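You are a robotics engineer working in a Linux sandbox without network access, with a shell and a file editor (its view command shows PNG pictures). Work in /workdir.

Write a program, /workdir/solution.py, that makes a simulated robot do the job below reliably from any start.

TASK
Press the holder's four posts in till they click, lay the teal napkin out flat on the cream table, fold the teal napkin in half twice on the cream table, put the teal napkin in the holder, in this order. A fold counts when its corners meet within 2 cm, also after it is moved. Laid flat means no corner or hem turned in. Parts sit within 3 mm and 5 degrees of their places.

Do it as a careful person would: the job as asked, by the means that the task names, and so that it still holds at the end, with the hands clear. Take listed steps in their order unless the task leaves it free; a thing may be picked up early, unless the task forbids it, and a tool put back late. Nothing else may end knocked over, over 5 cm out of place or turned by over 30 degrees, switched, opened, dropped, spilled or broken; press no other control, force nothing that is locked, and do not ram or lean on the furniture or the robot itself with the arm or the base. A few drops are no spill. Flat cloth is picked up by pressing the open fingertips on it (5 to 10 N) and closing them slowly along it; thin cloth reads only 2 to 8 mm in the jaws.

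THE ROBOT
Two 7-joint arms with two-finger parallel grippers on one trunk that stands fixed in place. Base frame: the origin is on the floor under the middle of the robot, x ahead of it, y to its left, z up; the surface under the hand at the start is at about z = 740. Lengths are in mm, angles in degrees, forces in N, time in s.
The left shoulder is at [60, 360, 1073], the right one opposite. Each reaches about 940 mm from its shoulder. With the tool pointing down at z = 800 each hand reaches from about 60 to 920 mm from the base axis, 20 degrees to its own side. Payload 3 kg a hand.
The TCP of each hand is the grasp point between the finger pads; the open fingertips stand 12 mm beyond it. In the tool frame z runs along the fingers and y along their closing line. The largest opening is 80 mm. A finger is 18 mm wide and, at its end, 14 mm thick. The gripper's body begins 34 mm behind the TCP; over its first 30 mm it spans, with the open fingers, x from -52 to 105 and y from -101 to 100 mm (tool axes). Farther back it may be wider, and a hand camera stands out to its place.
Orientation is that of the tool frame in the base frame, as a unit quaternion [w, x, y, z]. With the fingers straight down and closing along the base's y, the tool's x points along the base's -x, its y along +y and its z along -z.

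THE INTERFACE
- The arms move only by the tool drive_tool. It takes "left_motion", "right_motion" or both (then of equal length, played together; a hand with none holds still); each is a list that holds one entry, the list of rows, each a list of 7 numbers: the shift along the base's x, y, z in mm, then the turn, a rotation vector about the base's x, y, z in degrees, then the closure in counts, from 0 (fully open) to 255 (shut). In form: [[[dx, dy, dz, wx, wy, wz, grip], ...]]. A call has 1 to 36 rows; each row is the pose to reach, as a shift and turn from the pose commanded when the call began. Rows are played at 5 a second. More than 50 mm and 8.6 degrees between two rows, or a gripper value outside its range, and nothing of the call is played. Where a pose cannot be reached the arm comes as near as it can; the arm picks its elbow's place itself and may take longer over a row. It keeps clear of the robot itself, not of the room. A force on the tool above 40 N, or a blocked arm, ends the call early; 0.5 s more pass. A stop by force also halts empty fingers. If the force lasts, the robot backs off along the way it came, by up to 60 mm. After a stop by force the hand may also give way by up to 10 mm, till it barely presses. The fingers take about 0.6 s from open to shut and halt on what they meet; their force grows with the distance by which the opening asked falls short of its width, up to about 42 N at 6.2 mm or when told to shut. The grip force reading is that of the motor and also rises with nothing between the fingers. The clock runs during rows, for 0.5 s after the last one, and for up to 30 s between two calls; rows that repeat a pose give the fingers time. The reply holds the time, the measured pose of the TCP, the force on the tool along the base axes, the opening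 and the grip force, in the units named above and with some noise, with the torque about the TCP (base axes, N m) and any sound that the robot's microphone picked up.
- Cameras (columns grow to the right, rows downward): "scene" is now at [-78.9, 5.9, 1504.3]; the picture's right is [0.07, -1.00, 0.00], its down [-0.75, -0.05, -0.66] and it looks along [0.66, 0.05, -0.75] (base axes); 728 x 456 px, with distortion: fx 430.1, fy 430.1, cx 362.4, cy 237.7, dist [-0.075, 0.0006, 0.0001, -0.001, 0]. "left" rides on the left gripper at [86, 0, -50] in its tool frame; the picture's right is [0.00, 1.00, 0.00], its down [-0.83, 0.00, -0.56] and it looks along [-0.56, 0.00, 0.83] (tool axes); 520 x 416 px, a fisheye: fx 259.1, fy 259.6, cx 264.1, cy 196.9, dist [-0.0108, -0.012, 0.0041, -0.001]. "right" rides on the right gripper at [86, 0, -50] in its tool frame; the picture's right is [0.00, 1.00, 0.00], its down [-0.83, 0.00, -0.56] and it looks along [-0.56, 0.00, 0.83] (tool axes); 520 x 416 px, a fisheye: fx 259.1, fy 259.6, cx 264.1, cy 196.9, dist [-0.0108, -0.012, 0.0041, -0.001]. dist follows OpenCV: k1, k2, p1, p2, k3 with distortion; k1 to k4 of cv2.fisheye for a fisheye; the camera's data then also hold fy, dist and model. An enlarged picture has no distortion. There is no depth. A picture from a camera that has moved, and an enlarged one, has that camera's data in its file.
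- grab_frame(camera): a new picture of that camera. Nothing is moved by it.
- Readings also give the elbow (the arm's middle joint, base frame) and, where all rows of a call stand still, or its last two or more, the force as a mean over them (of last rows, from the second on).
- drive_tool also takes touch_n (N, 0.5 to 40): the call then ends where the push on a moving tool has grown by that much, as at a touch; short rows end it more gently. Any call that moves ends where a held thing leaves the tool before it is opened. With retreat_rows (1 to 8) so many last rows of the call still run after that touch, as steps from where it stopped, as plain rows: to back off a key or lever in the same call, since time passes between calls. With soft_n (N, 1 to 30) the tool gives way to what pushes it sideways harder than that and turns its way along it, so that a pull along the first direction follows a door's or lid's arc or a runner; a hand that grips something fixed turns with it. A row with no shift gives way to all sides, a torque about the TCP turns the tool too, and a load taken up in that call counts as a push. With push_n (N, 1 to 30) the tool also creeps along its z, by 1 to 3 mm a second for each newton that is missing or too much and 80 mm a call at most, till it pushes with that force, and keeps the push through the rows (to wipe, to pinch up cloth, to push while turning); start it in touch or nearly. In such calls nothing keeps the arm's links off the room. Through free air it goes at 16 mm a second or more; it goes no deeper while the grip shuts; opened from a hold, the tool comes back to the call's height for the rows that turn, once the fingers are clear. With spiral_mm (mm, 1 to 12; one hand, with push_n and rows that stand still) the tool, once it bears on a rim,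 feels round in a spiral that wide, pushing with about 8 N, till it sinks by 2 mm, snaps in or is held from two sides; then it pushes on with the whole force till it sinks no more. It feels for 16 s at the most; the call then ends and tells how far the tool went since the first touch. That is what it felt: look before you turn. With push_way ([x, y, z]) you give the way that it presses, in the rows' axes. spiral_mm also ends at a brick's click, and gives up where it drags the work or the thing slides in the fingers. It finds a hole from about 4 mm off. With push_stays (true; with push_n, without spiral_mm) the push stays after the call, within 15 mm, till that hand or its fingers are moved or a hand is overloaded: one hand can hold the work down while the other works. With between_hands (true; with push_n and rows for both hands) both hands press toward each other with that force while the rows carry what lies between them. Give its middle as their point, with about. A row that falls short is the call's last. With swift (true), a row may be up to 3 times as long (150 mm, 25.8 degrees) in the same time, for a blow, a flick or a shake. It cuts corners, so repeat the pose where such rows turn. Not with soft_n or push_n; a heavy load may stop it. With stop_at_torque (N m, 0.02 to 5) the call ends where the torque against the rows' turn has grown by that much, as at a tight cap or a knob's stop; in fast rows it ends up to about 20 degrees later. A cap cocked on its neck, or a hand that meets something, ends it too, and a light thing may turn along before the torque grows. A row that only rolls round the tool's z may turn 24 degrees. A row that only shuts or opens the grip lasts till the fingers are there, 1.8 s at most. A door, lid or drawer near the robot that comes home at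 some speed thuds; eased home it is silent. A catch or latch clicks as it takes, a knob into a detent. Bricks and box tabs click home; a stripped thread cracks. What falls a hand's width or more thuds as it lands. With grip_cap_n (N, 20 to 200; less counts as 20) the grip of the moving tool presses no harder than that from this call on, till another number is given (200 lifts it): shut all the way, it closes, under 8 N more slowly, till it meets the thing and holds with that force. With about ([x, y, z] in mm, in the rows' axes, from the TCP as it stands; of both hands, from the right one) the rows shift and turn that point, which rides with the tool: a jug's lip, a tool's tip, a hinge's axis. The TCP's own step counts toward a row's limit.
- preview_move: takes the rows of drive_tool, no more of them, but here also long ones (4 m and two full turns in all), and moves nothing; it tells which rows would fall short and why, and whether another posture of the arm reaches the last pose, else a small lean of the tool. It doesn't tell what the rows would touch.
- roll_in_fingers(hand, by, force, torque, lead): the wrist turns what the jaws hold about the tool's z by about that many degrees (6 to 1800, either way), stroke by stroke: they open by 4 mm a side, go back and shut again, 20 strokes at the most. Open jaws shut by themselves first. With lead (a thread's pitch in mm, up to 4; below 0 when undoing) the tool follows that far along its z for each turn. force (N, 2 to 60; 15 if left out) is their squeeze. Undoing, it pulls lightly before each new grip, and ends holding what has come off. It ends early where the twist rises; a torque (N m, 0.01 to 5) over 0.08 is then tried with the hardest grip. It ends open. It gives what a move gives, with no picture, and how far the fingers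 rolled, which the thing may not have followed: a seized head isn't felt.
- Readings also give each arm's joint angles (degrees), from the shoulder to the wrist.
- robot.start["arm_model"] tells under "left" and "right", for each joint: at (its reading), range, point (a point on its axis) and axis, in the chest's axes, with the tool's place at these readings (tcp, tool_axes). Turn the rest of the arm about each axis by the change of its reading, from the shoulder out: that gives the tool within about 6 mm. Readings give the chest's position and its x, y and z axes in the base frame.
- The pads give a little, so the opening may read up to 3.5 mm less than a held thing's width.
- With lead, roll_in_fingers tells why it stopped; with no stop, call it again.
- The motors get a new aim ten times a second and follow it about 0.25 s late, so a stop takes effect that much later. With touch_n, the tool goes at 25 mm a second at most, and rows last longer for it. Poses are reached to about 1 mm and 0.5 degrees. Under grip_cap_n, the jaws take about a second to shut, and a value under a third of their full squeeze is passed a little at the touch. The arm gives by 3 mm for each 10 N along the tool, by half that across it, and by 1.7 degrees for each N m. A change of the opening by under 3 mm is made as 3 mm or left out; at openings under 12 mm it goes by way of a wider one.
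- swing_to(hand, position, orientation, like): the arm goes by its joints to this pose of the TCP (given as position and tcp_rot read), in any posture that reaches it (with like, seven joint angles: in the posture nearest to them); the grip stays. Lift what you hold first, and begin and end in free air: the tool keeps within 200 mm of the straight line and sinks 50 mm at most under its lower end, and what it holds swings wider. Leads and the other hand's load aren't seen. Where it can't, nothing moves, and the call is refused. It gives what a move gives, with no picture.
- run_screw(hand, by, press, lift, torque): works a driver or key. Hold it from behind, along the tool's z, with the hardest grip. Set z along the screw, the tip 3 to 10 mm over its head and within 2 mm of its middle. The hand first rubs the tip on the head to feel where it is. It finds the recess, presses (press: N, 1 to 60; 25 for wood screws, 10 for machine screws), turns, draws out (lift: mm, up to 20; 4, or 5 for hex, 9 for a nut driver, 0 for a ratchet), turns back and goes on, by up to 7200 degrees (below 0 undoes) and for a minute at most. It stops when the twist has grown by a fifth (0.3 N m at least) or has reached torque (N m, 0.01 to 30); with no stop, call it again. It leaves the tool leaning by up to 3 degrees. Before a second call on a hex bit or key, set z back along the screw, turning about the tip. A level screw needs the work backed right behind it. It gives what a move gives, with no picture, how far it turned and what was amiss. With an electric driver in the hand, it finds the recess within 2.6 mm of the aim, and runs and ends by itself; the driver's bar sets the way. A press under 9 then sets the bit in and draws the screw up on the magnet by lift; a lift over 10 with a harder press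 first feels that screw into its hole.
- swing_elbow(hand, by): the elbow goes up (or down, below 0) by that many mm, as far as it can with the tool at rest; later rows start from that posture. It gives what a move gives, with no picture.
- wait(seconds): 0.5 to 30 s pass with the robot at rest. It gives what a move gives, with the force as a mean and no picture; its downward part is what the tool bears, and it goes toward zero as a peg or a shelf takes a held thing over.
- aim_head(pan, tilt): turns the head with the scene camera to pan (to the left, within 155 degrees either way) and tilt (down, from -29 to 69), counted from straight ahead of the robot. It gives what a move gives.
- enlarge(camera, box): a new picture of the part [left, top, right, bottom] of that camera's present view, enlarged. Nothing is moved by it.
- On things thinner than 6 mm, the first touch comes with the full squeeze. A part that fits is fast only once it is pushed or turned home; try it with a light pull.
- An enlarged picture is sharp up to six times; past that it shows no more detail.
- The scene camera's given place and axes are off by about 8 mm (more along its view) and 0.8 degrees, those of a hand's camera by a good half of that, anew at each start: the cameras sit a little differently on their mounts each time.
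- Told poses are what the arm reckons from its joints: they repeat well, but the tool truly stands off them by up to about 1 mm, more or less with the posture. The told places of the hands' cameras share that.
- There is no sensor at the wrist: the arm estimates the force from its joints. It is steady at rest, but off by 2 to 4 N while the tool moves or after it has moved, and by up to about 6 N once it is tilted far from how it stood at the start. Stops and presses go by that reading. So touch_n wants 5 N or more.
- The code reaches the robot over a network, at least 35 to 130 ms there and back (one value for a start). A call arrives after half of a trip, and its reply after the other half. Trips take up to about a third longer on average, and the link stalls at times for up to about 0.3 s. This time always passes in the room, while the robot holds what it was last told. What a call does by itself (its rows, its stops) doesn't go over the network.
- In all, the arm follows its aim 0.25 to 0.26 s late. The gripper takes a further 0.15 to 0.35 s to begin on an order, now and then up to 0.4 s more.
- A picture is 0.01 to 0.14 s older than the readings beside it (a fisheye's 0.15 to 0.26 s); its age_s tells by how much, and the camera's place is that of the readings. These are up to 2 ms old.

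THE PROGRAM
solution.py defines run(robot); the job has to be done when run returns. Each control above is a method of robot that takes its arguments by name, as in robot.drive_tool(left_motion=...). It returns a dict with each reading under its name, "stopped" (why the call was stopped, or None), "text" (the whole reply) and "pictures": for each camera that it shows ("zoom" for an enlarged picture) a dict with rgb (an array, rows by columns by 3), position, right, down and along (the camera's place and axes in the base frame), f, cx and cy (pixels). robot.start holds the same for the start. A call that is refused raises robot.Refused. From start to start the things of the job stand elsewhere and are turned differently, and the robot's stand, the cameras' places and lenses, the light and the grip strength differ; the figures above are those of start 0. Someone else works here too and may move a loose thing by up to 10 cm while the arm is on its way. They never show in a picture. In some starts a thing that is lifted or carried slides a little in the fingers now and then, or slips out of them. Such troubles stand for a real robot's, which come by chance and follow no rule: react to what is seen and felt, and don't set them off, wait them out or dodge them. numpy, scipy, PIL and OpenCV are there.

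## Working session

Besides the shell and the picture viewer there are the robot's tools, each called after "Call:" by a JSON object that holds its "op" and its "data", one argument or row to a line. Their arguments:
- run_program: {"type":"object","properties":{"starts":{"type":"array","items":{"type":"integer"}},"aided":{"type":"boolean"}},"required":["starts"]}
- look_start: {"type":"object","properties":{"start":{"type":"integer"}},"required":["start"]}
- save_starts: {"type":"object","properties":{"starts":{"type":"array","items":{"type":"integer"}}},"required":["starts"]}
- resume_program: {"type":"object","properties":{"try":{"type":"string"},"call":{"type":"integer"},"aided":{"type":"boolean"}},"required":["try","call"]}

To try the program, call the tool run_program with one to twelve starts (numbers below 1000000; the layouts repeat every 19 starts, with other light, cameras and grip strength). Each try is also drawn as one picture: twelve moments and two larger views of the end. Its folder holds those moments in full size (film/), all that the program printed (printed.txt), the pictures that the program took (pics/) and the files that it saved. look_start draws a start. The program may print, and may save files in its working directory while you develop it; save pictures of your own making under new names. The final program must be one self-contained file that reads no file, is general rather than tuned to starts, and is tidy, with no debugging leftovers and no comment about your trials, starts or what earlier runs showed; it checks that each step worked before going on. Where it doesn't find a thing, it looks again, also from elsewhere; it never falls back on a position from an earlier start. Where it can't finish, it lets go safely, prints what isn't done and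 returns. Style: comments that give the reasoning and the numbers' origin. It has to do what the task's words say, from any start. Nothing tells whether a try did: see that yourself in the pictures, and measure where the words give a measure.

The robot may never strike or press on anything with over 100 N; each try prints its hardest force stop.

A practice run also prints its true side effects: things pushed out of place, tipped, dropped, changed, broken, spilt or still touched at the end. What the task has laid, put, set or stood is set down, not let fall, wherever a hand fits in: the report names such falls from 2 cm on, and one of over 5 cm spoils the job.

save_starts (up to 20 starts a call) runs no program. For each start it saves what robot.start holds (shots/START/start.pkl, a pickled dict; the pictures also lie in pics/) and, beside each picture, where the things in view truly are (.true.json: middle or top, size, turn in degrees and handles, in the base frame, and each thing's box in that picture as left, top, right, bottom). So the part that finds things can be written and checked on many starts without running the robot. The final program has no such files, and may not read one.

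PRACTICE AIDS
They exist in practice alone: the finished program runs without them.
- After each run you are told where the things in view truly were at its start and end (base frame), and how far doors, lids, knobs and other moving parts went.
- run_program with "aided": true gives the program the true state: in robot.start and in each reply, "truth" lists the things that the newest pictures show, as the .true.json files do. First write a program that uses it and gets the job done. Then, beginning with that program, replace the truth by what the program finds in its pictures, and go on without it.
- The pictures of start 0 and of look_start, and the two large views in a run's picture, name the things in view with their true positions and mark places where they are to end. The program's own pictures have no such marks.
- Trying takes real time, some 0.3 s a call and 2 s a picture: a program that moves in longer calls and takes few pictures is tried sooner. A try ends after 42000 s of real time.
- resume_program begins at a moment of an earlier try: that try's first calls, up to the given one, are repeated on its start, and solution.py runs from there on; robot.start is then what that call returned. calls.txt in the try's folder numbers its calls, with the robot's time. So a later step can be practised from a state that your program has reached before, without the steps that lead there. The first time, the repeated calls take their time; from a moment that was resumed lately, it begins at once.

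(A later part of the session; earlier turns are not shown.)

```bash
cd /workdir; cat > /tmp/e2.py <<'EOF'
import sys; sys.path.insert(0,'/tmp')
from ed import *
sub(A,'import contextlib\n','')
sub(F,'- 25 * min(heading(yaw) @ out, 0.3)','- 60 * min(heading(yaw) @ out, 0.3)')
sub(F,'(50 - tilt) * heading(yaw)','(50 - 2.8 * tilt) * heading(yaw)')
between(G,'WIDEST_HOLD =','class Napkin','''STRETCHES = (420.0, 380.0, 340.0)   # corners are held about 320 apart along a hem, 450 across the middle
EDGE_LOOP = 50.0        # how much of the folded napkin is in the jaws when they hold its edge
SLANT = -60.0           # the way in which the first fold is laid; both arms still reach round it
LIP = 8.0               # the first fold leaves so much of the lower half showing, for a finger to bear on
TEAL_AREA = (NAPKIN - LINE) ** 2
POINTED = 46.0          # 14 mm behind its tip an open corner is 30 to 39 wide, one that is turned in over 50
PASSABLE, ASKEW = 20.0, 50.0
NEAREST_X = 310.0       # the hands fold up no closer to the trunk
# By what the napkin is held: how far it then trails, how deep it hangs, and (way to go, height) at the end of laying it.
LANDING = ((55, 32), (22, 9), (0, 8))
LAYS = {"tip": (440.0, 415.0, LANDING), "tips": (345.0, 318.0, LANDING), "crease": (165.0, 165.0, LANDING),
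        "hem": (370.0, 355.0, ((70, 50), (0, 30))), "flip": (370.0, 355.0, ((70, 50), (0, 18)))}
RIM_TILT, RIM_JAWS, RIM_IN = 15, 52.0, 4.0  # DEV


''')
sub(G,'self.near = room.table[0] - TABLE_SIZE[0] / 2','self.near, self.far = room.table[0] + np.array([-0.5, 0.5]) * TABLE_SIZE[0]')
sub(G,'round(outline.least_cell, 2)','outline.cells[[15, 7, 3]].round(2).tolist()')
between(G,'    def sight(self','    # -- laying it flat --','''    def sight(self, outline, pinches, poses):
        """Hovers, and returns each hand's view and the shift that it calls for; None if that fails."""
        if not self.hands.hover(pinches, poses):
            log("  hover failed", self.hands.poses())  # DEV
            return None
        views, shifts = {}, {}
        for hand, pinch in pinches.items():
            view, cream = self.room.look(hand), self.room.cream[hand]
            shift, agreement = outline.shift_to(view, cream, pinch.place)
            keep(self.room, "hover", view, hand); log("  shift", hand, shift, round(agreement, 2))  # DEV
            if agreement < 0.3:     # it has been moved; flat cloth in its place scores 0.8 and more, a heap 0.5
                return None
            found = pinch.corner and find_corner(view, cream, pinch.corner[0] + shift, *pinch.corner[1:], 26.0)
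            if pinch.corner: log("  end", hand, found and found[0] - pinch.corner[0], found and near_truth(self.rig, found[0], *pinch.corner[1:]))  # DEV
            views[hand], shifts[hand] = view, found[0] - pinch.corner[0] if found else shift
        return views, shifts

    def lay_way(self, hold, end, ahead, grip):
        """The way that lays the hanging cloth down behind the hands, which stop at `end`.

        Where there is room, the hem first touches on a slope of 1 in 3, so it trails and cannot tuck
        under; from then on the hands go ahead faster than they sink, which draws the cloth straight.
        """
        (length, hang, last), angle = LAYS[grip], wrap(angle_of(ahead), 180)
        for lead in (140, 110, 80, 55, 30, 10, -15)[0 if hold.gap else 3:]:
            start = end - (length + lead) * ahead
            if start[0] > NEAREST_X and self.hands.passable([hold.poses(start, TOUCH_Z + hang + 35, angle)]):
                break
        marks = ((length + lead, hang + 35), (length + lead, hang + 5), (length - 25, hang - 55)) + last
        return [hold.poses(end - back * ahead, TOUCH_Z + z, angle) for back, z in marks]

''')
between(G,'    def open_corner','    def trailed','''    def open_corner(self, place, out):
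        """Looks at the corner near that place and brushes it if it is blunt; returns where it is, and if it is pointed."""
        room = self.room
        for brushed in (False, True):
            stroke = self.hands.stroke(place, out)
            if stroke is None:
                log("  no stroke", place)  # DEV
                break
            hand, lookout, way = stroke
            room.park([OTHER[hand]])
            room.travel(hand, lookout, rest=1)
            view = room.look(hand)
            found = find_tip(view, room.cream[hand], place, out)
            keep(room, "corner", view, hand); log("  corner", hand, place.astype(int), found and (found[0].astype(int), found[1]), corner_truth(self.rig, view, place))  # DEV
            if found is None:
                break
            way, place = [pose.moved(at(found[0] - place, 0)) for pose in way], found[0]
            if found[1] < POINTED:
                return place, True
            if brushed or not all(room.clear(hand, pose, 0.0) for pose in way):
                break
            room.travel(hand, way[0].at_height(TRAVEL_Z))
            self.hands.brush(hand, way)
        return place, False

''')
between(G,'    def lay_flat','    def tip_worth','''    def lay_flat(self):
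        """Takes the napkin up and lays it down till it lies flat, and returns its outline."""
        creased, grip = 0, None
        for _ in range(45):
            outline = self.see("s0")
            if outline.area > 0.72 * TEAL_AREA and outline.fill > 0.83:
                # Corners that were held by their tips may have turned under; a brush would set that crease.
                every = grip in ("hem", "flip") or outline.cells[15] > 0.78 and outline.area > 0.96 * TEAL_AREA
                corners = [self.open_corner(tip.place, out) for tip, out in sorted(outline.corners(), key=lambda c: c[1][1])
                           if tip.opening < 135 and (every or self.trailed(tip.place) > 190)]
                blunt = [place for place, pointed in corners if not pointed]
                outline = self.see("s0b")
                # A hem turned in leaves its cells under 0.7; ridges left by the fingers take them to 0.72 at worst.
                if (len(corners) == 4 and not blunt and outline.cells[15] > 0.7 and outline.fill > 0.935
                        and outline.area > 0.955 * TEAL_AREA):
                    log('FLAT')  # DEV
                    return outline
                for tip in outline.tips:
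                    tip.blunt = any(dist(tip.place, place) < 45 for place in blunt)
                # What stays turned in after hanging free is creased under; face down, it can be brushed open.
                tucked = outline.area > 0.85 * TEAL_AREA and any(self.trailed(place) > 190 for place in blunt)
                creased += 3 * tucked + (grip == "hem")
                log(" blunt", [b.astype(int) for b in blunt], "creased", creased)  # DEV
            for _, grip, pinches, way in self.moves(outline):
                flip = creased >= {"hem": 3, "tips": 9, "tip": np.inf}[grip]
                grip = "flip" if flip and grip == "hem" else grip
                if self.spread(outline, grip, pinches, -way if flip else way):
                    if flip: log(" flipped")  # DEV
                    creased *= not flip
                    break
            else:
                raise Trouble("no part of the napkin can be reached")
        raise Trouble("the napkin would not lie flat")

''')
between(G,'    def tip_pinch','    def arc(self','''    def tip_pinch(self, tip):
        """A corner buckles best along a hem. A blunt tip may be a corner that is turned in; the pinch keeps behind that."""
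        depth = 48 if tip.blunt else 38 if tip.true else np.interp(tip.opening, (100, 115), (38, 48))
        return Pinch(tip.place - depth * tip.out, angle_of(tip.out) + 45, free=True)

    def moves(self, outline):
        """(worth, grip, pinches, way along x) of the ways to take the napkin up and lay it down more open.

        An edge is drawn the way it faces, so the cloth doesn't turn over in the fingers.
        """
        moves = [(self.tip_worth(tip) - 2, "tip", {hand: self.tip_pinch(tip)}, -1) for tip in outline.tips for hand in HANDS]
        for left, right in itertools.permutations(outline.tips, 2):
            span, angle = dist(left.place, right.place), wrap(angle_of(left.place - right.place) - 90)
            pinches = {"left": self.tip_pinch(left), "right": self.tip_pinch(right)}
            # The arms need more room when one hand is behind the other, and most with the right one ahead.
            if (not -60 < angle < 100 or dist(*(pinch.place for pinch in pinches.values()))
                    < np.interp(angle, (-60, -30, 35, 60), (260, 165, 165, 210))):
                continue
            worth = self.pair_worth(outline, left, right) - abs(angle) / 50
            way = 1 if ((left.place + right.place) / 2 - outline.middle) @ heading(angle) > 0 else -1
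            whole = outline.wholeness(left.place, right.place) if 315 < span < 390 else 0.0
            moves.append((worth + 4 * whole, "tips", pinches, way))
            if whole > 0.5 and all(tip.opening < 122 and not tip.blunt for tip in (left, right)):
                rakes = {hand: hem_pinch(tip.place, -way * heading(angle), -SIDE[hand] * heading(angle + 90))
                         for hand, tip in zip(HANDS, (left, right))}
                moves.append((worth + 3 + 8 * whole, "hem", rakes, way))

        def rank(move):     # a pinch that has left the cloth where it was is not worth making again and again
            repeats = sum(hand in move[2] and dist(place, move[2][hand].place) < 12 for hand, place in self.tried[-12:])
            return repeats - move[0] - 0.6 * self.chance.random()

        return sorted(moves, key=rank)

    def spread(self, outline, grip, pinches, way):
        """Takes the napkin up by those pinches, draws it taut and lays it down; False if no way is found."""
        hands, lane, high = self.hands, self.room.lane, TOUCH_Z + LAYS[grip][1] + 35
        # A hem's end leaves the near one where the left hand can lift it high. A single tip is drawn
        # aslant, so that it and the corner that trails each lie on one hand's side.
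        x = (min(max(815, self.near + 400), self.far - 125) if way > 0
             else max(self.near + 22, 425) if grip == "hem" else max(self.near + 50, 440))
        end, ahead = (np.array([x, lane + 160]), heading(130)) if grip == "tip" else (np.array([x, lane]), way * heading(0))

        def lift(hold):
            return hold.lift_way(np.array([600.0, lane]), high)

        def lay(hold, gap):
            hold.gap = hold.gap and max(hold.gap, gap)
            return [hold.poses(np.array([600.0, lane]), high)] + self.lay_way(hold, end, ahead, grip)

        poses = hands.plan(pinches, lambda hold: lift(hold) + lay(hold, STRETCHES[-1] if grip == "tips" else 295))
        if poses is None:
            return False
        log(" move", grip, way, {h: p.place.astype(int) for h, p in pinches.items()})  # DEV
        self.tried += [(hand, pinch.place) for hand, pinch in pinches.items()]
        sights = self.sight(outline, pinches, poses)
        if sights is None:
            return True
        poses = shifted(poses, sights[1])
        hands.pinch(poses)
        for hand, pose in poses.items():
            deeper = pose.moved(at(12 * unit(outline.middle - pose.p[:2]), 0))
            if not hands.holds(hand) and pinches[hand].free and self.room.clear(hand, deeper, 56.0):
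                hands.pinch({hand: deeper}, 56.0)
        if all(map(hands.holds, poses)) and hands.carry(lift(Hold(hands.poses())), 200):
            hands.untwist()
            if grip == "tips":
                hands.draw_taut(next((gap for gap in STRETCHES if hands.passable(lay(Hold(hands.poses()), gap))), 320), 8.0)
            else:
                hands.draw_taut(Hold(hands.poses()).gap + 40, 3.0)
            log("  hang", round(Hold(hands.poses()).gap), [self.rig.width(h) for h in poses])  # DEV
            self.laid, down = (end, ahead), self.lay_way(Hold(hands.poses()), end, ahead, grip)
            if hands.carry(down[:1], 150, rest=4) and hands.carry(down[1:], 150) and grip == "hem":
                hands.iron_out()
                return True
        hands.let_go()
        return True

    # -- folding --

    def take_edge(self, outline, facing, length, pinch_at, route):
        """Takes up the edge that faces about that way by its ends, if a route then leads on; True if both hands hold."""
        out, reach = outline.side(facing)
        along = {hand: SIDE[hand] * np.sign(out[0]) * left_of(-out) for hand in HANDS}
        pinches = {hand: pinch_at(outline.box[:2] + reach * out - length / 2 * along[hand], -out, along[hand]) for hand in HANDS}
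        poses = self.hands.plan(pinches, route)
        sights = poses and self.sight(outline, pinches, poses)
        if not sights:
            log("  no edge", poses, {h: self.hands.stances(h, p) for h, p in pinches.items()})  # DEV
            return False
        return self.take(shifted(poses, sights[1]),
                         {hand: level_grid(pinch.corner[0] + sights[1][hand], -out, along[hand], (4, 20), (8, 34))
                          for hand, pinch in pinches.items() if pinch.step})

    def take(self, poses, patches):
        """Pinches, and lets go again unless all hold and each hand sees its patch of table bared of every layer."""
        hands = self.hands
        held = hands.pinch(poses)
        probe(hands, "held")  # DEV
        for hand, patch in patches.items():
            left_behind = teal_in(self.room.look(hand), self.room.cream[hand], patch).mean()
            log("  left behind", hand, round(left_behind, 2))  # DEV
            held = held and left_behind < 1.3
        if not held:
            hands.shift(-18 * UP, speed=40)
            hands.let_go()
        return held

''')
sub(G,'hands, ahead, foot = self.hands, heading(SLANT), HEM_INSET + 3','hands, ahead, foot = self.hands, heading(SLANT), HEM_INSET + 3 + LIP')
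sub(G,'''            if hands.carry(lift(Hold(hands.poses())), 180):
''','''            if hands.carry(lift(Hold(hands.poses())), 180):
                hands.untwist()
''')
between(G,'    def fold_second','    def strip_misfit','''    def fold_second(self, outline):
        """Lifts the strip by its middle, so that it hangs doubled, and lays it down.

        An end of two layers could only be taken by a deep loop, which would leave its corners creased.
        The left fingers stand on their edges on the lower layer's lip; the upper one rises with that.
        """
        hands, ahead = self.hands, outline.side(0)[0]
        line, angle = left_of(ahead), angle_of(ahead)
        # A tilted finger's lowest edge lies this far behind the TCP.
        heel = FINGER[0] / 2 * math.cos(math.radians(RIM_TILT)) - TIP * math.sin(math.radians(RIM_TILT))
        rim = outline.box[:2] + outline.width / 2 * line
        pinches = {"left": Pinch(rim - (RIM_IN + heel) * line, angle + 90, RIM_JAWS, tilts=(RIM_TILT,)),
                   "right": Pinch(rim - 172 * line, angle + 90, RIM_JAWS, tilts=(0, 6, 12, -6))}

        def lift(hold):
            return hold.lift_way(self.spot - 100 * ahead, TOUCH_Z + LAYS["crease"][1] + 35, angle)

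        def route(hold):
            return heading(hold.yaws["left"] + hold.angle) @ line < 0 and lift(hold) + self.lay_way(hold, self.spot, ahead, "crease")

        poses = hands.plan(pinches, route)
        sights = poses and self.sight(outline, pinches, poses)
        if not sights:
            log("  no middle", poses)  # DEV
            return
        views, shifts = sights

        def edge(hand, guess, inward):
            return find_edge(views[hand], self.room.cream[hand], guess, inward)

        # Each camera sees both ends; they face each other, so their errors cancel.
        ends = [[edge(hand, outline.box[:2] - way * NAPKIN / 2 * ahead, way * ahead) for way in (1, -1)] for hand in HANDS]
        along = [(near - far) / 2 for near, far in ends if None not in (near, far)] or [shifts["left"] @ ahead]
        across = edge("left", rim, -line)
        shift = np.mean(along) * ahead + (shifts["left"] @ line if across is None else -across) * line
        C = corners(self.rig); log("  middle", ends, across, shifts["left"] @ np.array([ahead, line]).T, C is not None and ((C[:, :2] - rim - shift) @ np.array([ahead, line]).T).round().astype(int).tolist())  # DEV
        if self.take(shifted(poses, dict.fromkeys(HANDS, shift)), {"left": level_grid(rim + shift, -line, ahead, (10, 22), (-8, 8))}):
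            hold = Hold(hands.poses())
            down = self.lay_way(hold, self.spot, ahead, "crease")
            if hands.carry(lift(hold) + down[:1], 120, rest=4):
                probe(hands, "hang")  # DEV
                hands.carry(down[1:], 90)
                probe(hands, "down")  # DEV
            hands.let_go()

''')
sub(G,'functools.partial(edge_pinch, layers=4)','edge_pinch')
sub(G,'by its far edge, where the corners are, and','by its far edge, which is the second crease, and')
sub(G,'# The crease passes 15 mm','# The corners pass 15 mm')
sub(G,'2 * abs(outline.width - 187), 400 * (0.955 - outline.fill))','2 * abs(outline.width - 189), 400 * (0.945 - outline.fill))')
sub(G,'max(2 * abs(outline.length - 190), 2 * abs(outline.width - 183), 400 * (0.955 - outline.fill))','max(2 * abs(outline.length - 192), abs(outline.width - 180), 400 * (0.945 - outline.fill))')
sub(G,'''            probe(self.hands, "after")  # DEV
            outline = self.see(fold.__name__)
''','''            probe(self.hands, "after")  # DEV
            outline = self.see(fold.__name__)
            gaps(self.rig, fold.__name__, heading(SLANT + 90)); top_view(self, outline, fold.__name__)  # DEV
''')
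sub(G,'''            if self.is_loaded(outline):
                return True
''','''            gaps(self.rig, "loaded", heading(0)); top_view(self, outline, "loaded")  # DEV
            if self.is_loaded(outline):
                return True
''')
sub(G,'''                return
        raise Trouble("the napkin is not folded''','''                return
            outline = self.see()
            if self.room.level_at(outline.middle) > TABLE_Z:
                self.hands.heap_aside(outline, [])
        raise Trouble("the napkin is not folded''')
sub(A,'import functools\n','')
open('/workdir/src/zdev.py','a').write('''def top_view(n,outline,tag):
    room=n.room; h='right'; yaw=bearing(h,outline.box[:2])
    room.travel(h,Pose(at(outline.box[:2]-10*heading(yaw),1000),yaw,-12*heading(yaw)) if dist(outline.box[:2],SHOULDER[h][:2])<650 else Pose(at(outline.box[:2]-20*heading(yaw),1000),yaw),rest=1)
    keep(room,'top_'+tag,room.look(h),h); room.park()
''')
EOF
python3 /tmp/e2.py; grep -n "functools" src/[a-h]_*.py; python3 src/build.py z0.py; python3 -m pyflakes solution.py 2>/dev/null | head; ls runs | grep -c . ; ls runs/*/state.pkl | tail -20; ls runs/*/seen.pkl | tail -30
```

```text
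2539 lines
189
runs/093_start19/state.pkl
runs/093_start20/state.pkl
runs/093_start21/state.pkl
runs/093_start22/state.pkl
runs/093_start24/state.pkl
runs/093_start26/state.pkl
runs/093_start27/state.pkl
runs/093_start30/state.pkl
runs/093_start32/state.pkl
runs/093_start34/state.pkl
runs/093_start35/state.pkl
runs/093_start36/state.pkl
runs/094_start24/state.pkl
runs/095_start11/state.pkl
runs/096_start11/state.pkl
runs/097_start11/state.pkl
runs/098_start11/state.pkl
runs/099_start11/state.pkl
runs/100_start11/state.pkl
runs/101_start11/state.pkl
runs/065_start11/seen.pkl
runs/069_start11/seen.pkl
runs/070_start11/seen.pkl
runs/071_start11/seen.pkl
runs/072_start11/seen.pkl
runs/073_start11/seen.pkl
runs/074_start11/seen.pkl
runs/075_start11/seen.pkl
runs/076_start11/seen.pkl
runs/077_start11/seen.pkl
runs/078_start11/seen.pkl
runs/079_start11/seen.pkl
runs/080_start11/seen.pkl
runs/081_start11/seen.pkl
runs/082_start11/seen.pkl
runs/085_start11/seen.pkl
runs/088_start11/seen.pkl
runs/093_start22/seen.pkl
runs/093_start26/seen.pkl
runs/093_start27/seen.pkl
runs/093_start34/seen.pkl
runs/093_start35/seen.pkl
runs/094_start24/seen.pkl
runs/095_start11/seen.pkl
runs/096_start11/seen.pkl
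runs/097_start11/seen.pkl
runs/098_start11/seen.pkl
runs/099_start11/seen.pkl
runs/100_start11/seen.pkl
runs/101_start11/seen.pkl
```

```bash
cd /workdir; cat > /tmp/t1.py <<'EOF'
import sys,time; sys.path.insert(0,'/tmp')
from off import *
class Stop(Exception): pass
def sight(self,o,p,poses): self.got=poses; raise Stop
m.Napkin.sight=sight; m.keep=lambda *a:None
for run in sys.argv[1:]:
    r=room_for(run); n=m.Napkin(r); print(run,r.table.round(),round(r.lane))
    for i,d in enumerate(pickle.load(open(f'/workdir/runs/{run}/seen.pkl','rb'))):
        if d['tag']!='s0': continue
        o=m.Outline(m.View(d['picture'],d['mount']),d['cream'],d['table']); t=time.process_time(); n.tried=[]; skip=''
        for w,grip,p,way in n.moves(o):
            try: n.spread(o,grip,p,way); skip+=grip[0].upper() if grip!='tip' else 's'
            except Stop: break
        C=np.array(d['truth']['own_corners'])[:,:2]
        print(' ',i,d['truth']['lies_open'],skip,grip,way,round(w,1),[(int(np.argmin(np.linalg.norm(C-q.place,axis=1))),int(np.min(np.linalg.norm(C-q.place,axis=1)))) for q in p.values()],round(time.process_time()-t,1))
EOF
timeout 550 python3 /tmp/t1.py 093_start22 093_start26 093_start35 2>&1 | tail -70
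```

```text
093_start22 [620.  66.   0.] 126
  0 0.18  tips 1 2.1 [(3, 65), (1, 49)] 0.0
  3 0.22  tip -1 -0.7 [(1, 43)] 0.0
093_start26 [568. 118.   0.] 187
  0 0.18  tips -1 2.3 [(3, 48), (1, 43)] 0.0
  3 0.3 T tips -1 2.7 [(3, 50), (0, 80)] 0.3
  6 0.52 TT tips -1 2.1 [(3, 58), (2, 75)] 1.1
  8 0.42 TTTT tip -1 1.0 [(2, 44)] 0.1
  10 0.34 TT tip -1 1.0 [(0, 61)] 0.1
  12 0.32 TTTTTTT tip -1 -0.8 [(0, 54)] 0.1
  14 0.29 TTTTTTTTs tip -1 -0.7 [(1, 21)] 0.2
  16 0.39  tips 1 2.1 [(0, 29), (1, 37)] 0.0
  18 0.35 TTTTTsss tip -1 -0.7 [(0, 50)] 0.1
  20 0.37 T tips 1 1.9 [(3, 45), (2, 42)] 0.2
  23 0.48 T tips 1 2.0 [(0, 42), (1, 43)] 1.0
  25 0.43 TTTTTTTT tip -1 -0.7 [(3, 26)] 0.1
  27 0.47 TTTHTTs tip -1 1.0 [(0, 51)] 0.1
  29 0.4 HHTTTTT tips 1 0.5 [(2, 58), (3, 101)] 0.3
  31 0.29 TTTTT tip -1 -0.7 [(3, 15)] 0.1
  33 0.33 TT tips 1 1.1 [(2, 11), (3, 76)] 0.2
  36 0.46  tips -1 8.5 [(1, 126), (0, 90)] 0.0
  39 0.34 H hem -1 10.5 [(3, 77), (2, 40)] 0.0
  42 0.41  tips -1 2.8 [(0, 22), (2, 41)] 0.0
  45 0.38  tips -1 4.5 [(0, 47), (2, 42)] 0.0
093_start35 [568.  18.   0.] 97
  0 0.14  tip -1 -0.5 [(3, 27)] 0.0
  2 0.26  tip -1 -0.7 [(3, 5)] 0.0
  4 0.32 HT tips -1 3.2 [(2, 42), (1, 36)] 0.1
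  6 0.3 T tips -1 2.6 [(2, 46), (1, 21)] 0.1
  8 0.39 HTHTT tip -1 1.0 [(1, 35)] 0.1
```

```bash
cd /workdir; python3 - <<'EOF'
import sys; sys.path.insert(0,'/tmp')
from ed import *
sub(E_,'ndimage.maximum_filter(shares[labels], 9)','ndimage.maximum_filter((shares * (shares < 1.15))[labels], 9)')
EOF
cat > /tmp/t2.py <<'EOF'
import sys,time,itertools,collections; sys.path.insert(0,'/tmp')
from off import *
class Stop(Exception): pass
def sight(self,o,p,poses): self.got=poses; raise Stop
m.Napkin.sight=sight; m.keep=lambda *a:None
orig=m.Hands.plan
def plan(self,pinches,route):
    p=orig(self,pinches,route)
    if p is None:
        st=[self.stances(h,q) for h,q in pinches.items()]; why=collections.Counter()
        for opt in itertools.product(*st):
            poses={h:q for h,(_,q) in zip(pinches,opt)}
            if not self.apart(poses): why['apart0']+=1; continue
            way=route(m.Hold(poses))
            for k,s in enumerate(way):
                if not s: why[f'none{k}']+=1; break
                if not all(self.room.clear(h,q,0.) for h,q in s.items()): why[f'clear{k}']+=1; break
                if not self.apart(s): why[f'apart{k+1}']+=1; break
        print('      x',[q.place.astype(int).tolist() for q in pinches.values()],[len(s) for s in st],dict(why))
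    return p
m.Hands.plan=plan
for run in sys.argv[1:]:
    r=room_for(run); n=m.Napkin(r); print(run,r.table.round(),round(r.lane),r.block.round())
    for i,d in enumerate(pickle.load(open(f'/workdir/runs/{run}/seen.pkl','rb'))):
        if d['tag']!='s0': continue
        o=m.Outline(m.View(d['picture'],d['mount']),d['cream'],d['table']); t=time.process_time(); n.tried=[]; skip=''
        for w,grip,p,way in n.moves(o)[:2]:
            try: n.spread(o,grip,p,way); skip+=grip[0].upper() if grip!='tip' else 's'
            except Stop: break
        print(' ',i,d['truth']['lies_open'],skip,grip,way,round(w,1))
EOF
timeout 550 python3 /tmp/t2.py 093_start26 093_start35 093_start27 093_start34 2>&1 | tail -70 | cut -c1-170
```

```text
093_start26 [568. 118.   0.] 187 [540. 506. -11.]
  0 0.18  tips -1 2.3
      x [[552, 287], [565, 101]] [7, 7] {'apart0': 21, 'clear11': 28}
  3 0.3 T tips -1 2.7
      x [[449, 296], [642, 119]] [7, 7] {'clear11': 42, 'none4': 7}
      x [[462, 281], [642, 119]] [7, 7] {'clear11': 36, 'none4': 13}
  6 0.52 TT tips 1 4.8
      x [[622, 292], [824, 61]] [7, 0] {}
      x [[507, 257], [813, 82]] [7, 0] {}
  8 0.42 TT tips -1 2.4
      x [[507, 316], [787, 85]] [7, 0] {}
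      x [[535, 226], [823, 81]] [7, 0] {}
  10 0.34 TT tips -1 1.4
      x [[539, 196], [794, 79]] [7, 0] {}
      x [[539, 196], [795, 68]] [7, 0] {}
  12 0.32 TT tips -1 1.6
      x [[544, 194], [809, 104]] [7, 0] {}
      x [[598, 207], [828, 94]] [7, 0] {}
  14 0.29 TT tips 1 2.7
  16 0.39  tips 1 2.1
      x [[652, 238], [836, 99]] [7, 0] {}
      x [[652, 238], [825, 116]] [7, 0] {}
  18 0.35 TT tips 1 2.0
      x [[515, 265], [743, 172]] [7, 0] {}
  20 0.37 T tips 1 1.9
      x [[531, 385], [638, 163]] [7, 7] {'clear11': 49}
  23 0.48 T tips 1 2.0
      x [[642, 298], [804, 104]] [7, 0] {}
      x [[574, 208], [804, 104]] [7, 0] {}
  25 0.43 TT tips -1 2.7
      x [[636, 278], [797, 94]] [7, 0] {}
      x [[636, 278], [802, 121]] [7, 0] {}
  27 0.47 TT tips 1 5.3
      x [[598, 262], [805, 59]] [7, 0] {}
      x [[602, 214], [805, 59]] [7, 0] {}
  29 0.4 TT tips 1 1.1
      x [[541, 209], [783, 94]] [7, 0] {}
      x [[541, 209], [773, 181]] [7, 0] {}
  31 0.29 TT tips 1 1.8
      x [[550, 132], [781, 62]] [7, 2] {'apart0': 8, 'apart1': 6}
  33 0.33 T tips 1 1.1
  36 0.46  tips -1 8.5
  39 0.34  tips -1 2.0
  42 0.41  tips -1 2.8
  45 0.38  tips 1 3.0
093_start35 [568.  18.   0.] 97 [390. 355.  -7.]
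  0 0.14  tip -1 -0.5
  2 0.26  tip -1 -0.7
  4 0.32  tips -1 3.2
      x [[557, 191], [828, 61]] [7, 0] {}
  6 0.3 T tips -1 2.6
      x [[568, 168], [811, 68]] [7, 0] {}
      x [[524, 125], [811, 68]] [7, 0] {}
  8 0.39 TT tips 1 1.2
093_start27 [668.  18.   0.] 83 [539. 385. -21.]
  0 0.16  tip -1 -1.3
093_start34 [568.  18.   0.] 83 [566. 333.  -2.]
  0 0.23  tips -1 2.0
      x [[635, 132], [823, 8]] [7, 0] {}
      x [[635, 132], [868, 75]] [7, 0] {}
  2 0.27 TT tips 1 1.8
      x [[606, 143], [828, 48]] [7, 0] {}
      x [[557, 70], [828, 48]] [7, 0] {}
  4 0.29 TT tips -1 1.4
      x [[680, 103], [803, -25]] [7, 3] {'apart0': 20, 'apart1': 1}
  6 0.18 T tip -1 -0.8
```

```bash
cd /workdir; cat > /tmp/t3.py <<'EOF'
import sys; sys.path.insert(0,'/tmp')
from off import *
r=room_for('093_start26'); print(r.holder,m.BLOCK_SIZE, m.placed(m.rectangle(*m.BLOCK_SIZE),r.block))
for h,y in (('left',357),('right',17)):
    for yaw in (0,45,90):
        p=m.Pose([440,y,760],yaw); print(h,yaw,m.reaches(h,p),r.wall_gap(p),r.leeway(p,0))
import glob
for f in sorted(glob.glob('runs/093*/state.pkl')):
    r=room_for(f.split('/')[1]); B=m.placed(m.rectangle(*m.BLOCK_SIZE),r.block); print(f[5:16],r.table.round()[:2],round(r.lane),'right',round(r.holder[1]+135),'left',B[B[:,1].argmin()].round(),r.block.round())
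EOF
python3 /tmp/t3.py
```

```text
[ 757.  -235.6    3.1] (200.0, 40.0) [[438.5 506.1]
 [634.6 466.9]
 [642.5 506.1]
 [446.3 545.4]]
left 0 True 155.0 55.94577099777987
left 45 True 156.2979438526968 76.014475816083
left 90 True 201.0 95.70764243145202
right 0 True 308.0 142.6487389502763
right 45 True 309.2979438526968 118.08639941963227
right 90 True 299.0 119.58130052295172
093_start19 [720.  66.] 143 right -149 left [681. 413.] [585. 448.  -9.]
093_start20 [672.  22.] 99 right -193 left [597. 358.] [504. 399. -12.]
093_start21 [572.  70.] 181 right -121 left [458. 406.] [552. 446.  11.]
093_start22 [620.  66.] 126 right -166 left [553. 351.] [461. 395. -15.]
093_start24 [624.  18.] 76 right -207 left [318. 301.] [389. 374.  35.]
093_start26 [568. 118.] 187 right -101 left [635. 467.] [540. 506. -11.]
093_start27 [668.  18.] 83 right -209 left [626. 331.] [539. 385. -21.]
093_start30 [772.  18.] 82 right -212 left [775. 318.] [682. 358. -12.]
093_start32 [768.  18.] 71 right -198 left [579. 296.] [673. 335.  11.]
093_start34 [568.  18.] 83 right -201 left [666. 310.] [566. 333.  -2.]
093_start35 [568.  18.] 97 right -188 left [487. 322.] [390. 355.  -7.]
093_start36 [772.  18.] 79 right -186 left [622. 304.] [699. 372.  30.]
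```

```bash
cd /workdir; cat > /tmp/t3.py <<'EOF'
import sys; sys.path.insert(0,'/tmp')
from off import *
r=room_for('093_start26'); r.table[0]=770
for y in (40,17,-40,-90):
  for z in (760,782):
    ok=[x for x in range(700,900,5) if any(r.clear('right',m.Pose([x,y,z],0,(l,0)),0) or (y<-30 and m.reaches('right',m.Pose([x,y,z],0,(l,0)))) for l in (0,8,16))]
    print(y,z,max(ok),round(m.dist([max(ok),y],[60,-360])))
EOF
python3 /tmp/t3.py
```

```text
40 760 765 811
40 782 770 815
17 760 775 808
17 782 780 813
-40 760 805 811
-40 782 810 815
-90 760 825 811
-90 782 830 816
```

```bash
cd /workdir; cat > /tmp/e3.py <<'EOF'
import sys; sys.path.insert(0,'/tmp')
from ed import *
between(G,"        # A hem's end leaves the near one","        poses = hands.plan(pinches, lambda hold: lift(hold) + lay(","""        # A single tip is drawn aslant, so that it and the corner that trails each come to lie on one hand's side.
        ahead, middle = heading(130) if grip == "tip" else way * heading(0), np.array([600.0, lane])

        def end(hold):      # either way, the near hem then lies where the left hand can lift it high
            if way < 0:
                return np.array([max(self.near + 22, 425) + 25 * (grip != "hem"), lane + 160 * (grip == "tip")])
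            reach = SHOULDER["right"][0] + math.sqrt(LOW_REACH ** 2 - (lane - hold.gap / 2 - SHOULDER["right"][1]) ** 2)
            return np.array([min(reach, max(815, self.near + 400), self.far - 125), lane])

        def lift(hold):
            return hold.lift_way(middle, high)

        def lay(hold, gap=0.0):
            hold.gap = hold.gap and max(hold.gap, gap)
            return [hold.poses(middle, high)] + self.lay_way(hold, end(hold), ahead, grip)

""")
sub(G,'''            self.laid, down = (end, ahead), self.lay_way(Hold(hands.poses()), end, ahead, grip)
            if hands.carry(down[:1], 150, rest=4) and hands.carry(down[1:], 150) and grip == "hem":''','''            self.laid, down = (end(Hold(hands.poses())), ahead), lay(Hold(hands.poses()))
            if hands.carry(down[1:2], 150, rest=4) and hands.carry(down[2:], 150) and grip == "hem":''')
sub(G,'NEAREST_X = 310.0       # the hands fold up no closer to the trunk\n','NEAREST_X = 310.0       # the hands fold up no closer to the trunk\nLOW_REACH = 810.0       # from the shoulder, with as much lean as keeps the hand\'s camera off the table\n')
EOF
python3 /tmp/e3.py; cat > /tmp/t4.py <<'EOF'
import sys,time,glob,types; sys.path.insert(0,'/tmp')
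exec(open('/tmp/t2.py').read().split('for run in')[0])
def fake(c,ang,L,W):
    o=m.Outline.__new__(m.Outline); o.box=np.array([*c,m.wrap(ang,180)]); o.length,o.width=L,W; o.middle=np.array(c); o.points=m.placed(m.rectangle(L,W),o.box); return o
def tryit(f,*a):
    try: f(*a); return 'NO'
    except Stop: return n.got
for f in sorted(glob.glob('runs/093*/state.pkl')):
    r=room_for(f.split('/')[1]); n=m.Napkin(r); print(f[5:16],r.table.round()[:2],round(r.lane),n.spot.round())
    x0=max(n.near+22,425)
    for a in (-6,0,6):
        o=fake((x0+186,r.lane),a,363,363)
        res=[tryit(n.fold_first,o)!='NO']
        for side,way in ((-1,-1),(-1,1),(1,1),(1,-1)):
            u=m.heading(a); c={h:o.middle+side*182*u+m.SIDE[h]*182*m.left_of(u) for h in m.HANDS}
            p={h:m.hem_pinch(c[h],-side*u,-m.SIDE[h]*m.left_of(u)) for h in m.HANDS}
            res.append(tryit(n.spread,o,'hem' if side==way else 'flip',p,way)!='NO')
        f2=tryit(n.fold_second,fake(n.spot+[5,5],30+a/2,367,190))
        if not all(res) or f2=='NO' or a==0: print('  ',a,[int(v) for v in res],f2)
    o=fake(n.spot-78*m.heading(30),30,190,183); r.holder=np.array([580,o.points[:,1].min()-155,0]); print('   load',r.holder.round(),tryit(n.load,o))
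EOF
timeout 560 python3 /tmp/t4.py 2>&1 | cut -c1-190 | tail -70
```

```text
093_start19 [720.  66.] 143 [655.  98.]
Traceback (most recent call last):
  File "/tmp/t4.py", line 13, in <module>
    res=[tryit(n.fold_first,o)!='NO']
         ~~~~~^^^^^^^^^^^^^^^^
  File "/tmp/t4.py", line 6, in tryit
    try: f(*a); return 'NO'
         ~^^^^
  File "/tmp/sol_dev.py", line 2325, in fold_first
    if self.take_edge(outline, 180, NAPKIN, hem_pinch, route):
       ~~~~~~~~~~~~~~^^^^^^^^^^^^^^^^^^^^^^^^^^^^^^^^^^^^^^^^
  File "/tmp/sol_dev.py", line 2247, in take_edge
    poses = self.hands.plan(pinches, route)
  File "<string>", line 15, in plan
TypeError: 'bool' object is not iterable
```

```bash
cd /workdir; sed -i 's/way=route(m.Hold(poses))/way=route(m.Hold(poses)) or []/' /tmp/t2.py; timeout 560 python3 /tmp/t4.py 2>&1 | sed 's/  */ /g' | cut -c1-170 | tail -70
```

```text
 load [ 580. -241. 0.] {'left': <[608.3 140.8 752.7] yaw -60 lean [ 2.5 -4.3]>, 'right': <[684.3 9.2 753.4] yaw 120 lean [-5. 8.7]>}
093_start26 [568. 118.] 187 [603. 150.]
 x [[450, 357], [418, 52]] [6, 12] {'apart5': 18}
 x [[449, 353], [418, 57]] [6, 12] {'none6': 72}
 x [[803, 316], [772, 19]] [6, 1] {'none6': 6}
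 -6 [0, 1, 0, 0, 1] {'left': <[569.2 231.1 753.9] yaw -63 lean [ 6.8 -13.4]>, 'right': <[643. 86.4 752. ] yaw 117 lean [-0. 0.]>}
 x [[433, 339], [433, 33]] [6, 12] {'apart5': 18}
 x [[433, 335], [433, 37]] [6, 12] {'none6': 72}
 x [[789, 335], [789, 37]] [8, 1] {'none6': 8}
 0 [0, 1, 0, 0, 1] {'left': <[565.3 229. 753.9] yaw -60 lean [ 7.5 -13. ]>, 'right': <[646.5 88.3 752. ] yaw 120 lean [-0. 0.]>}
 x [[418, 320], [450, 15]] [6, 10] {'apart5': 18}
 x [[418, 316], [449, 19]] [6, 10] {'none6': 60}
 x [[772, 353], [803, 57]] [10, 0] {}
 x [[772, 353], [803, 57]] [10, 0] {}
 x [[561, 226], [649, 90]] [0, 8] {}
 6 [0, 1, 0, 0, 0] NO
 load [ 580. -171. 0.] {'left': <[556.3 210.8 752.7] yaw -60 lean [ 2.5 -4.3]>, 'right': <[632.3 79.2 753.4] yaw 120 lean [-5. 8.7]>}
093_start27 [668. 18.] 83 [655. 80.]
 x [[450, 253], [418, -50]] [6, 10] {'apart5': 15}
 -6 [0, 1, 1, 1, 1] {'left': <[621.2 161.1 753.9] yaw -63 lean [ 6.8 -13.4]>, 'right': <[695. 16.4 752. ] yaw 117 lean [-0. 0.]>}
 x [[433, 236], [433, -69]] [6, 10] {'apart5': 15}
 0 [0, 1, 1, 1, 1] {'left': <[617.3 159. 753.9] yaw -60 lean [ 7.5 -13. ]>, 'right': <[698.5 18.3 752. ] yaw 120 lean [-0. 0.]>}
 x [[418, 216], [450, -87]] [6, 8] {'apart5': 12}
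 6 [0, 1, 1, 1, 1] {'left': <[613.5 156.6 753.9] yaw -57 lean [ 8.2 -12.6]>, 'right': <[701.9 20.4 752. ] yaw -57 lean [ 0. -0.]>}
 load [ 580. -241. 0.] {'left': <[608.3 140.8 752.7] yaw -60 lean [ 2.5 -4.3]>, 'right': <[684.3 9.2 753.4] yaw 120 lean [-5. 8.7]>}
093_start30 [772. 18.] 82 [655. 80.]
 x [[474, 252], [442, -51]] [8, 10] {'apart5': 20}
 -6 [0, 1, 1, 1, 1] {'left': <[621.2 161.1 753.9] yaw -63 lean [ 6.8 -13.4]>, 'right': <[695. 16.4 752. ] yaw 117 lean [-0. 0.]>}
 x [[457, 235], [457, -70]] [8, 10] {'apart5': 20}
 0 [0, 1, 1, 1, 1] {'left': <[617.3 159. 753.9] yaw -60 lean [ 7.5 -13. ]>, 'right': <[698.5 18.3 752. ] yaw 120 lean [-0. 0.]>}
 x [[442, 215], [474, -88]] [8, 9] {'apart5': 20}
 6 [0, 1, 1, 1, 1] {'left': <[613.5 156.6 753.9] yaw -57 lean [ 8.2 -12.6]>, 'right': <[701.9 20.4 752. ] yaw -57 lean [ 0. -0.]>}
 load [ 580. -241. 0.] {'left': <[608.3 140.8 752.7] yaw -60 lean [ 2.5 -4.3]>, 'right': <[684.3 9.2 753.4] yaw 120 lean [-5. 8.7]>}
093_start32 [768. 18.] 71 [655. 80.]
 x [[470, 241], [438, -62]] [8, 10] {'apart5': 20}
 -6 [0, 1, 1, 1, 1] {'left': <[621.2 161.1 753.9] yaw -63 lean [ 6.8 -13.4]>, 'right': <[695. 16.4 752. ] yaw 117 lean [-0. 0.]>}
 x [[453, 223], [453, -82]] [8, 10] {'apart5': 20}
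 0 [0, 1, 1, 1, 1] {'left': <[617.3 159. 753.9] yaw -60 lean [ 7.5 -13. ]>, 'right': <[698.5 18.3 752. ] yaw 120 lean [-0. 0.]>}
 x [[438, 204], [470, -99]] [8, 9] {'apart5': 20}
 6 [0, 1, 1, 1, 1] {'left': <[613.5 156.6 753.9] yaw -57 lean [ 8.2 -12.6]>, 'right': <[701.9 20.4 752. ] yaw -57 lean [ 0. -0.]>}
 load [ 580. -241. 0.] {'left': <[608.3 140.8 752.7] yaw -60 lean [ 2.5 -4.3]>, 'right': <[684.3 9.2 753.4] yaw 120 lean [-5. 8.7]>}
093_start34 [568. 18.] 83 [603. 50.]
 x [[450, 253], [418, -50]] [6, 10] {'apart5': 15}
 -6 [0, 1, 1, 1, 1] {'left': <[569.2 131.1 753.9] yaw -63 lean [ 6.8 -13.4]>, 'right': <[643. -13.6 752. ] yaw 117 lean [-0. 0.]>}
 x [[433, 235], [433, -70]] [6, 8] {'apart5': 12}
 x [[565, 128], [646, -11]] [0, 8] {}
 0 [0, 1, 1, 1, 1] NO
 x [[418, 216], [450, -87]] [6, 8] {'apart5': 12}
 x [[772, 249], [803, -46]] [9, 2] {'clear7': 18}
 x [[561, 126], [649, -9]] [0, 8] {}
 6 [0, 1, 1, 1, 0] NO
 load [ 580. -271. 0.] {'left': <[556.3 110.8 753.4] yaw -60 lean [ 5. -8.7]>, 'right': <[632.3 -20.8 752.7] yaw 120 lean [-2.5 4.3]>}
093_start35 [568. 18.] 97 [603. 50.]
 x [[450, 267], [418, -36]] [6, 10] {'apart5': 15}
 -6 [0, 1, 1, 1, 1] {'left': <[569.2 131.1 753.9] yaw -63 lean [ 6.8 -13.4]>, 'right': <[643. -13.6 752. ] yaw 117 lean [-0. 0.]>}
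 x [[433, 250], [433, -55]] [6, 10] {'apart5': 15}
 x [[565, 128], [646, -11]] [0, 8] {}
 0 [0, 1, 1, 1, 1] NO
 x [[418, 230], [450, -73]] [6, 9] {'apart5': 15}
 x [[561, 126], [649, -9]] [0, 8] {}
 6 [0, 1, 1, 1, 1] NO
 load [ 580. -271. 0.] {'left': <[556.3 110.8 753.4] yaw -60 lean [ 5. -8.7]>, 'right': <[632.3 -20.8 752.7] yaw 120 lean [-2.5 4.3]>}
093_start36 [772. 18.] 79 [655. 80.]
 x [[474, 250], [442, -54]] [8, 10] {'apart5': 20}
 -6 [0, 1, 1, 1, 1] {'left': <[621.2 161.1 753.9] yaw -63 lean [ 6.8 -13.4]>, 'right': <[695. 16.4 752. ] yaw 117 lean [-0. 0.]>}
 x [[457, 232], [457, -73]] [8, 10] {'apart5': 20}
 0 [0, 1, 1, 1, 1] {'left': <[617.3 159. 753.9] yaw -60 lean [ 7.5 -13. ]>, 'right': <[698.5 18.3 752. ] yaw 120 lean [-0. 0.]>}
 x [[442, 213], [474, -91]] [8, 9] {'apart5': 20}
 6 [0, 1, 1, 1, 1] {'left': <[613.5 156.6 753.9] yaw -57 lean [ 8.2 -12.6]>, 'right': <[701.9 20.4 752. ] yaw -57 lean [ 0. -0.]>}
 load [ 580. -241. 0.] {'left': <[608.3 140.8 752.7] yaw -60 lean [ 2.5 -4.3]>, 'right': <[684.3 9.2 753.4] yaw 120 lean [-5. 8.7]>}
```

```bash
cd /workdir; cat > /tmp/t5.py <<'EOF'
import sys; sys.path.insert(0,'/tmp')
from off import *
from scipy.spatial.distance import cdist
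for spot in ([655,80],[655,98],[603,50],[603,150],[607,102]):
  for SL in (-60,-55):
    spot=np.array(spot,float); a=m.heading(SL); hem=spot-93*a; hang=368
    hold=m.Hold({'left':m.Pose([450,230,752]),'right':m.Pose([450,230-289,752])}); out=[]
    for s,z in ((-140,403),(-120,403),(-100,403),(-80,403),(-50,340),(25,296),(224,124),(100,140),(16,30)):
        p=hold.poses(hem+s*a,752+z,SL)
        if p:
            D=cdist(*[m.arm_line(h,q) for h,q in p.items()]); out.append(f"{D.min():.0f}/{p['left'].tilt:.0f}/{'%d,%d'%tuple(np.array(np.unravel_index(D.argmin(),D.shape)))}")
        else: out.append('-')
    print(spot,SL,*out)
EOF
python3 /tmp/t5.py; grep -h -A12 "^FLAT" runs/093_start2[14]/log.txt | grep -i "stop\|short\|hang\|elbow" | cut -c1-250 | head
```

```text
[655.  80.] -60 148/0/28,11 155/0/28,11 161/0/28,11 167/0/28,11 176/0/28,11 196/0/27,11 194/32/27,11 212/0/27,11 207/0/27,11
[655.  80.] -55 169/0/28,11 175/0/28,11 181/0/28,11 187/0/28,11 196/0/27,11 212/0/27,11 208/32/27,11 227/0/26,11 221/0/26,11
[655.  98.] -60 140/0/29,11 148/0/29,11 154/0/28,11 160/0/28,11 170/0/28,11 190/0/28,11 190/32/27,11 208/0/27,11 203/0/27,11
[655.  98.] -55 161/0/28,11 168/0/28,11 174/0/28,11 180/0/28,11 190/0/28,11 207/0/27,11 215/24/27,11 223/0/27,11 217/0/27,11
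[603.  50.] -60 161/0/28,11 168/0/28,11 174/0/28,11 180/0/28,11 191/0/28,11 209/0/27,11 227/16/26,11 226/0/27,11 220/0/26,11
[603.  50.] -55 182/0/28,11 189/0/28,11 195/0/28,11 200/0/27,11 208/0/27,11 224/0/27,11 238/16/26,11 237/0/26,11 231/0/26,11
[603. 150.] -60 115/0/29,11 124/0/29,11 132/0/29,11 140/0/29,11 154/0/28,11 178/0/28,11 220/0/27,11 203/0/27,11 199/0/27,11
[603. 150.] -55 137/0/29,11 146/0/29,11 153/0/28,11 160/0/28,11 173/0/28,11 195/0/27,11 231/0/26,11 216/0/27,11 212/0/27,11
[607. 102.] -60 138/0/29,11 146/0/29,11 153/0/28,11 160/0/28,11 172/0/28,11 194/0/28,11 223/8/27,11 213/0/27,11 209/0/27,11
[607. 102.] -55 160/0/28,11 167/0/28,11 173/0/28,11 180/0/28,11 191/0/28,11 209/0/27,11 234/8/26,11 227/0/26,11 221/0/26,11
      stop: stopped in row 9 (left hand): the force on the tool changed by as much as was asked; the commanded pose now li {'left': <[ 665.   353.6 1154.7] yaw -59 lean [-0.1  0.1]>, 'right': <[ 413.5  208.  1155.1] yaw -46 lean [0.2 0.1]>}
  @hang 289 [2.1, 2.2] [[-4, -292, -28], [-1, 9, -26], [25, 47, -346], [10, -309, -346]]
```

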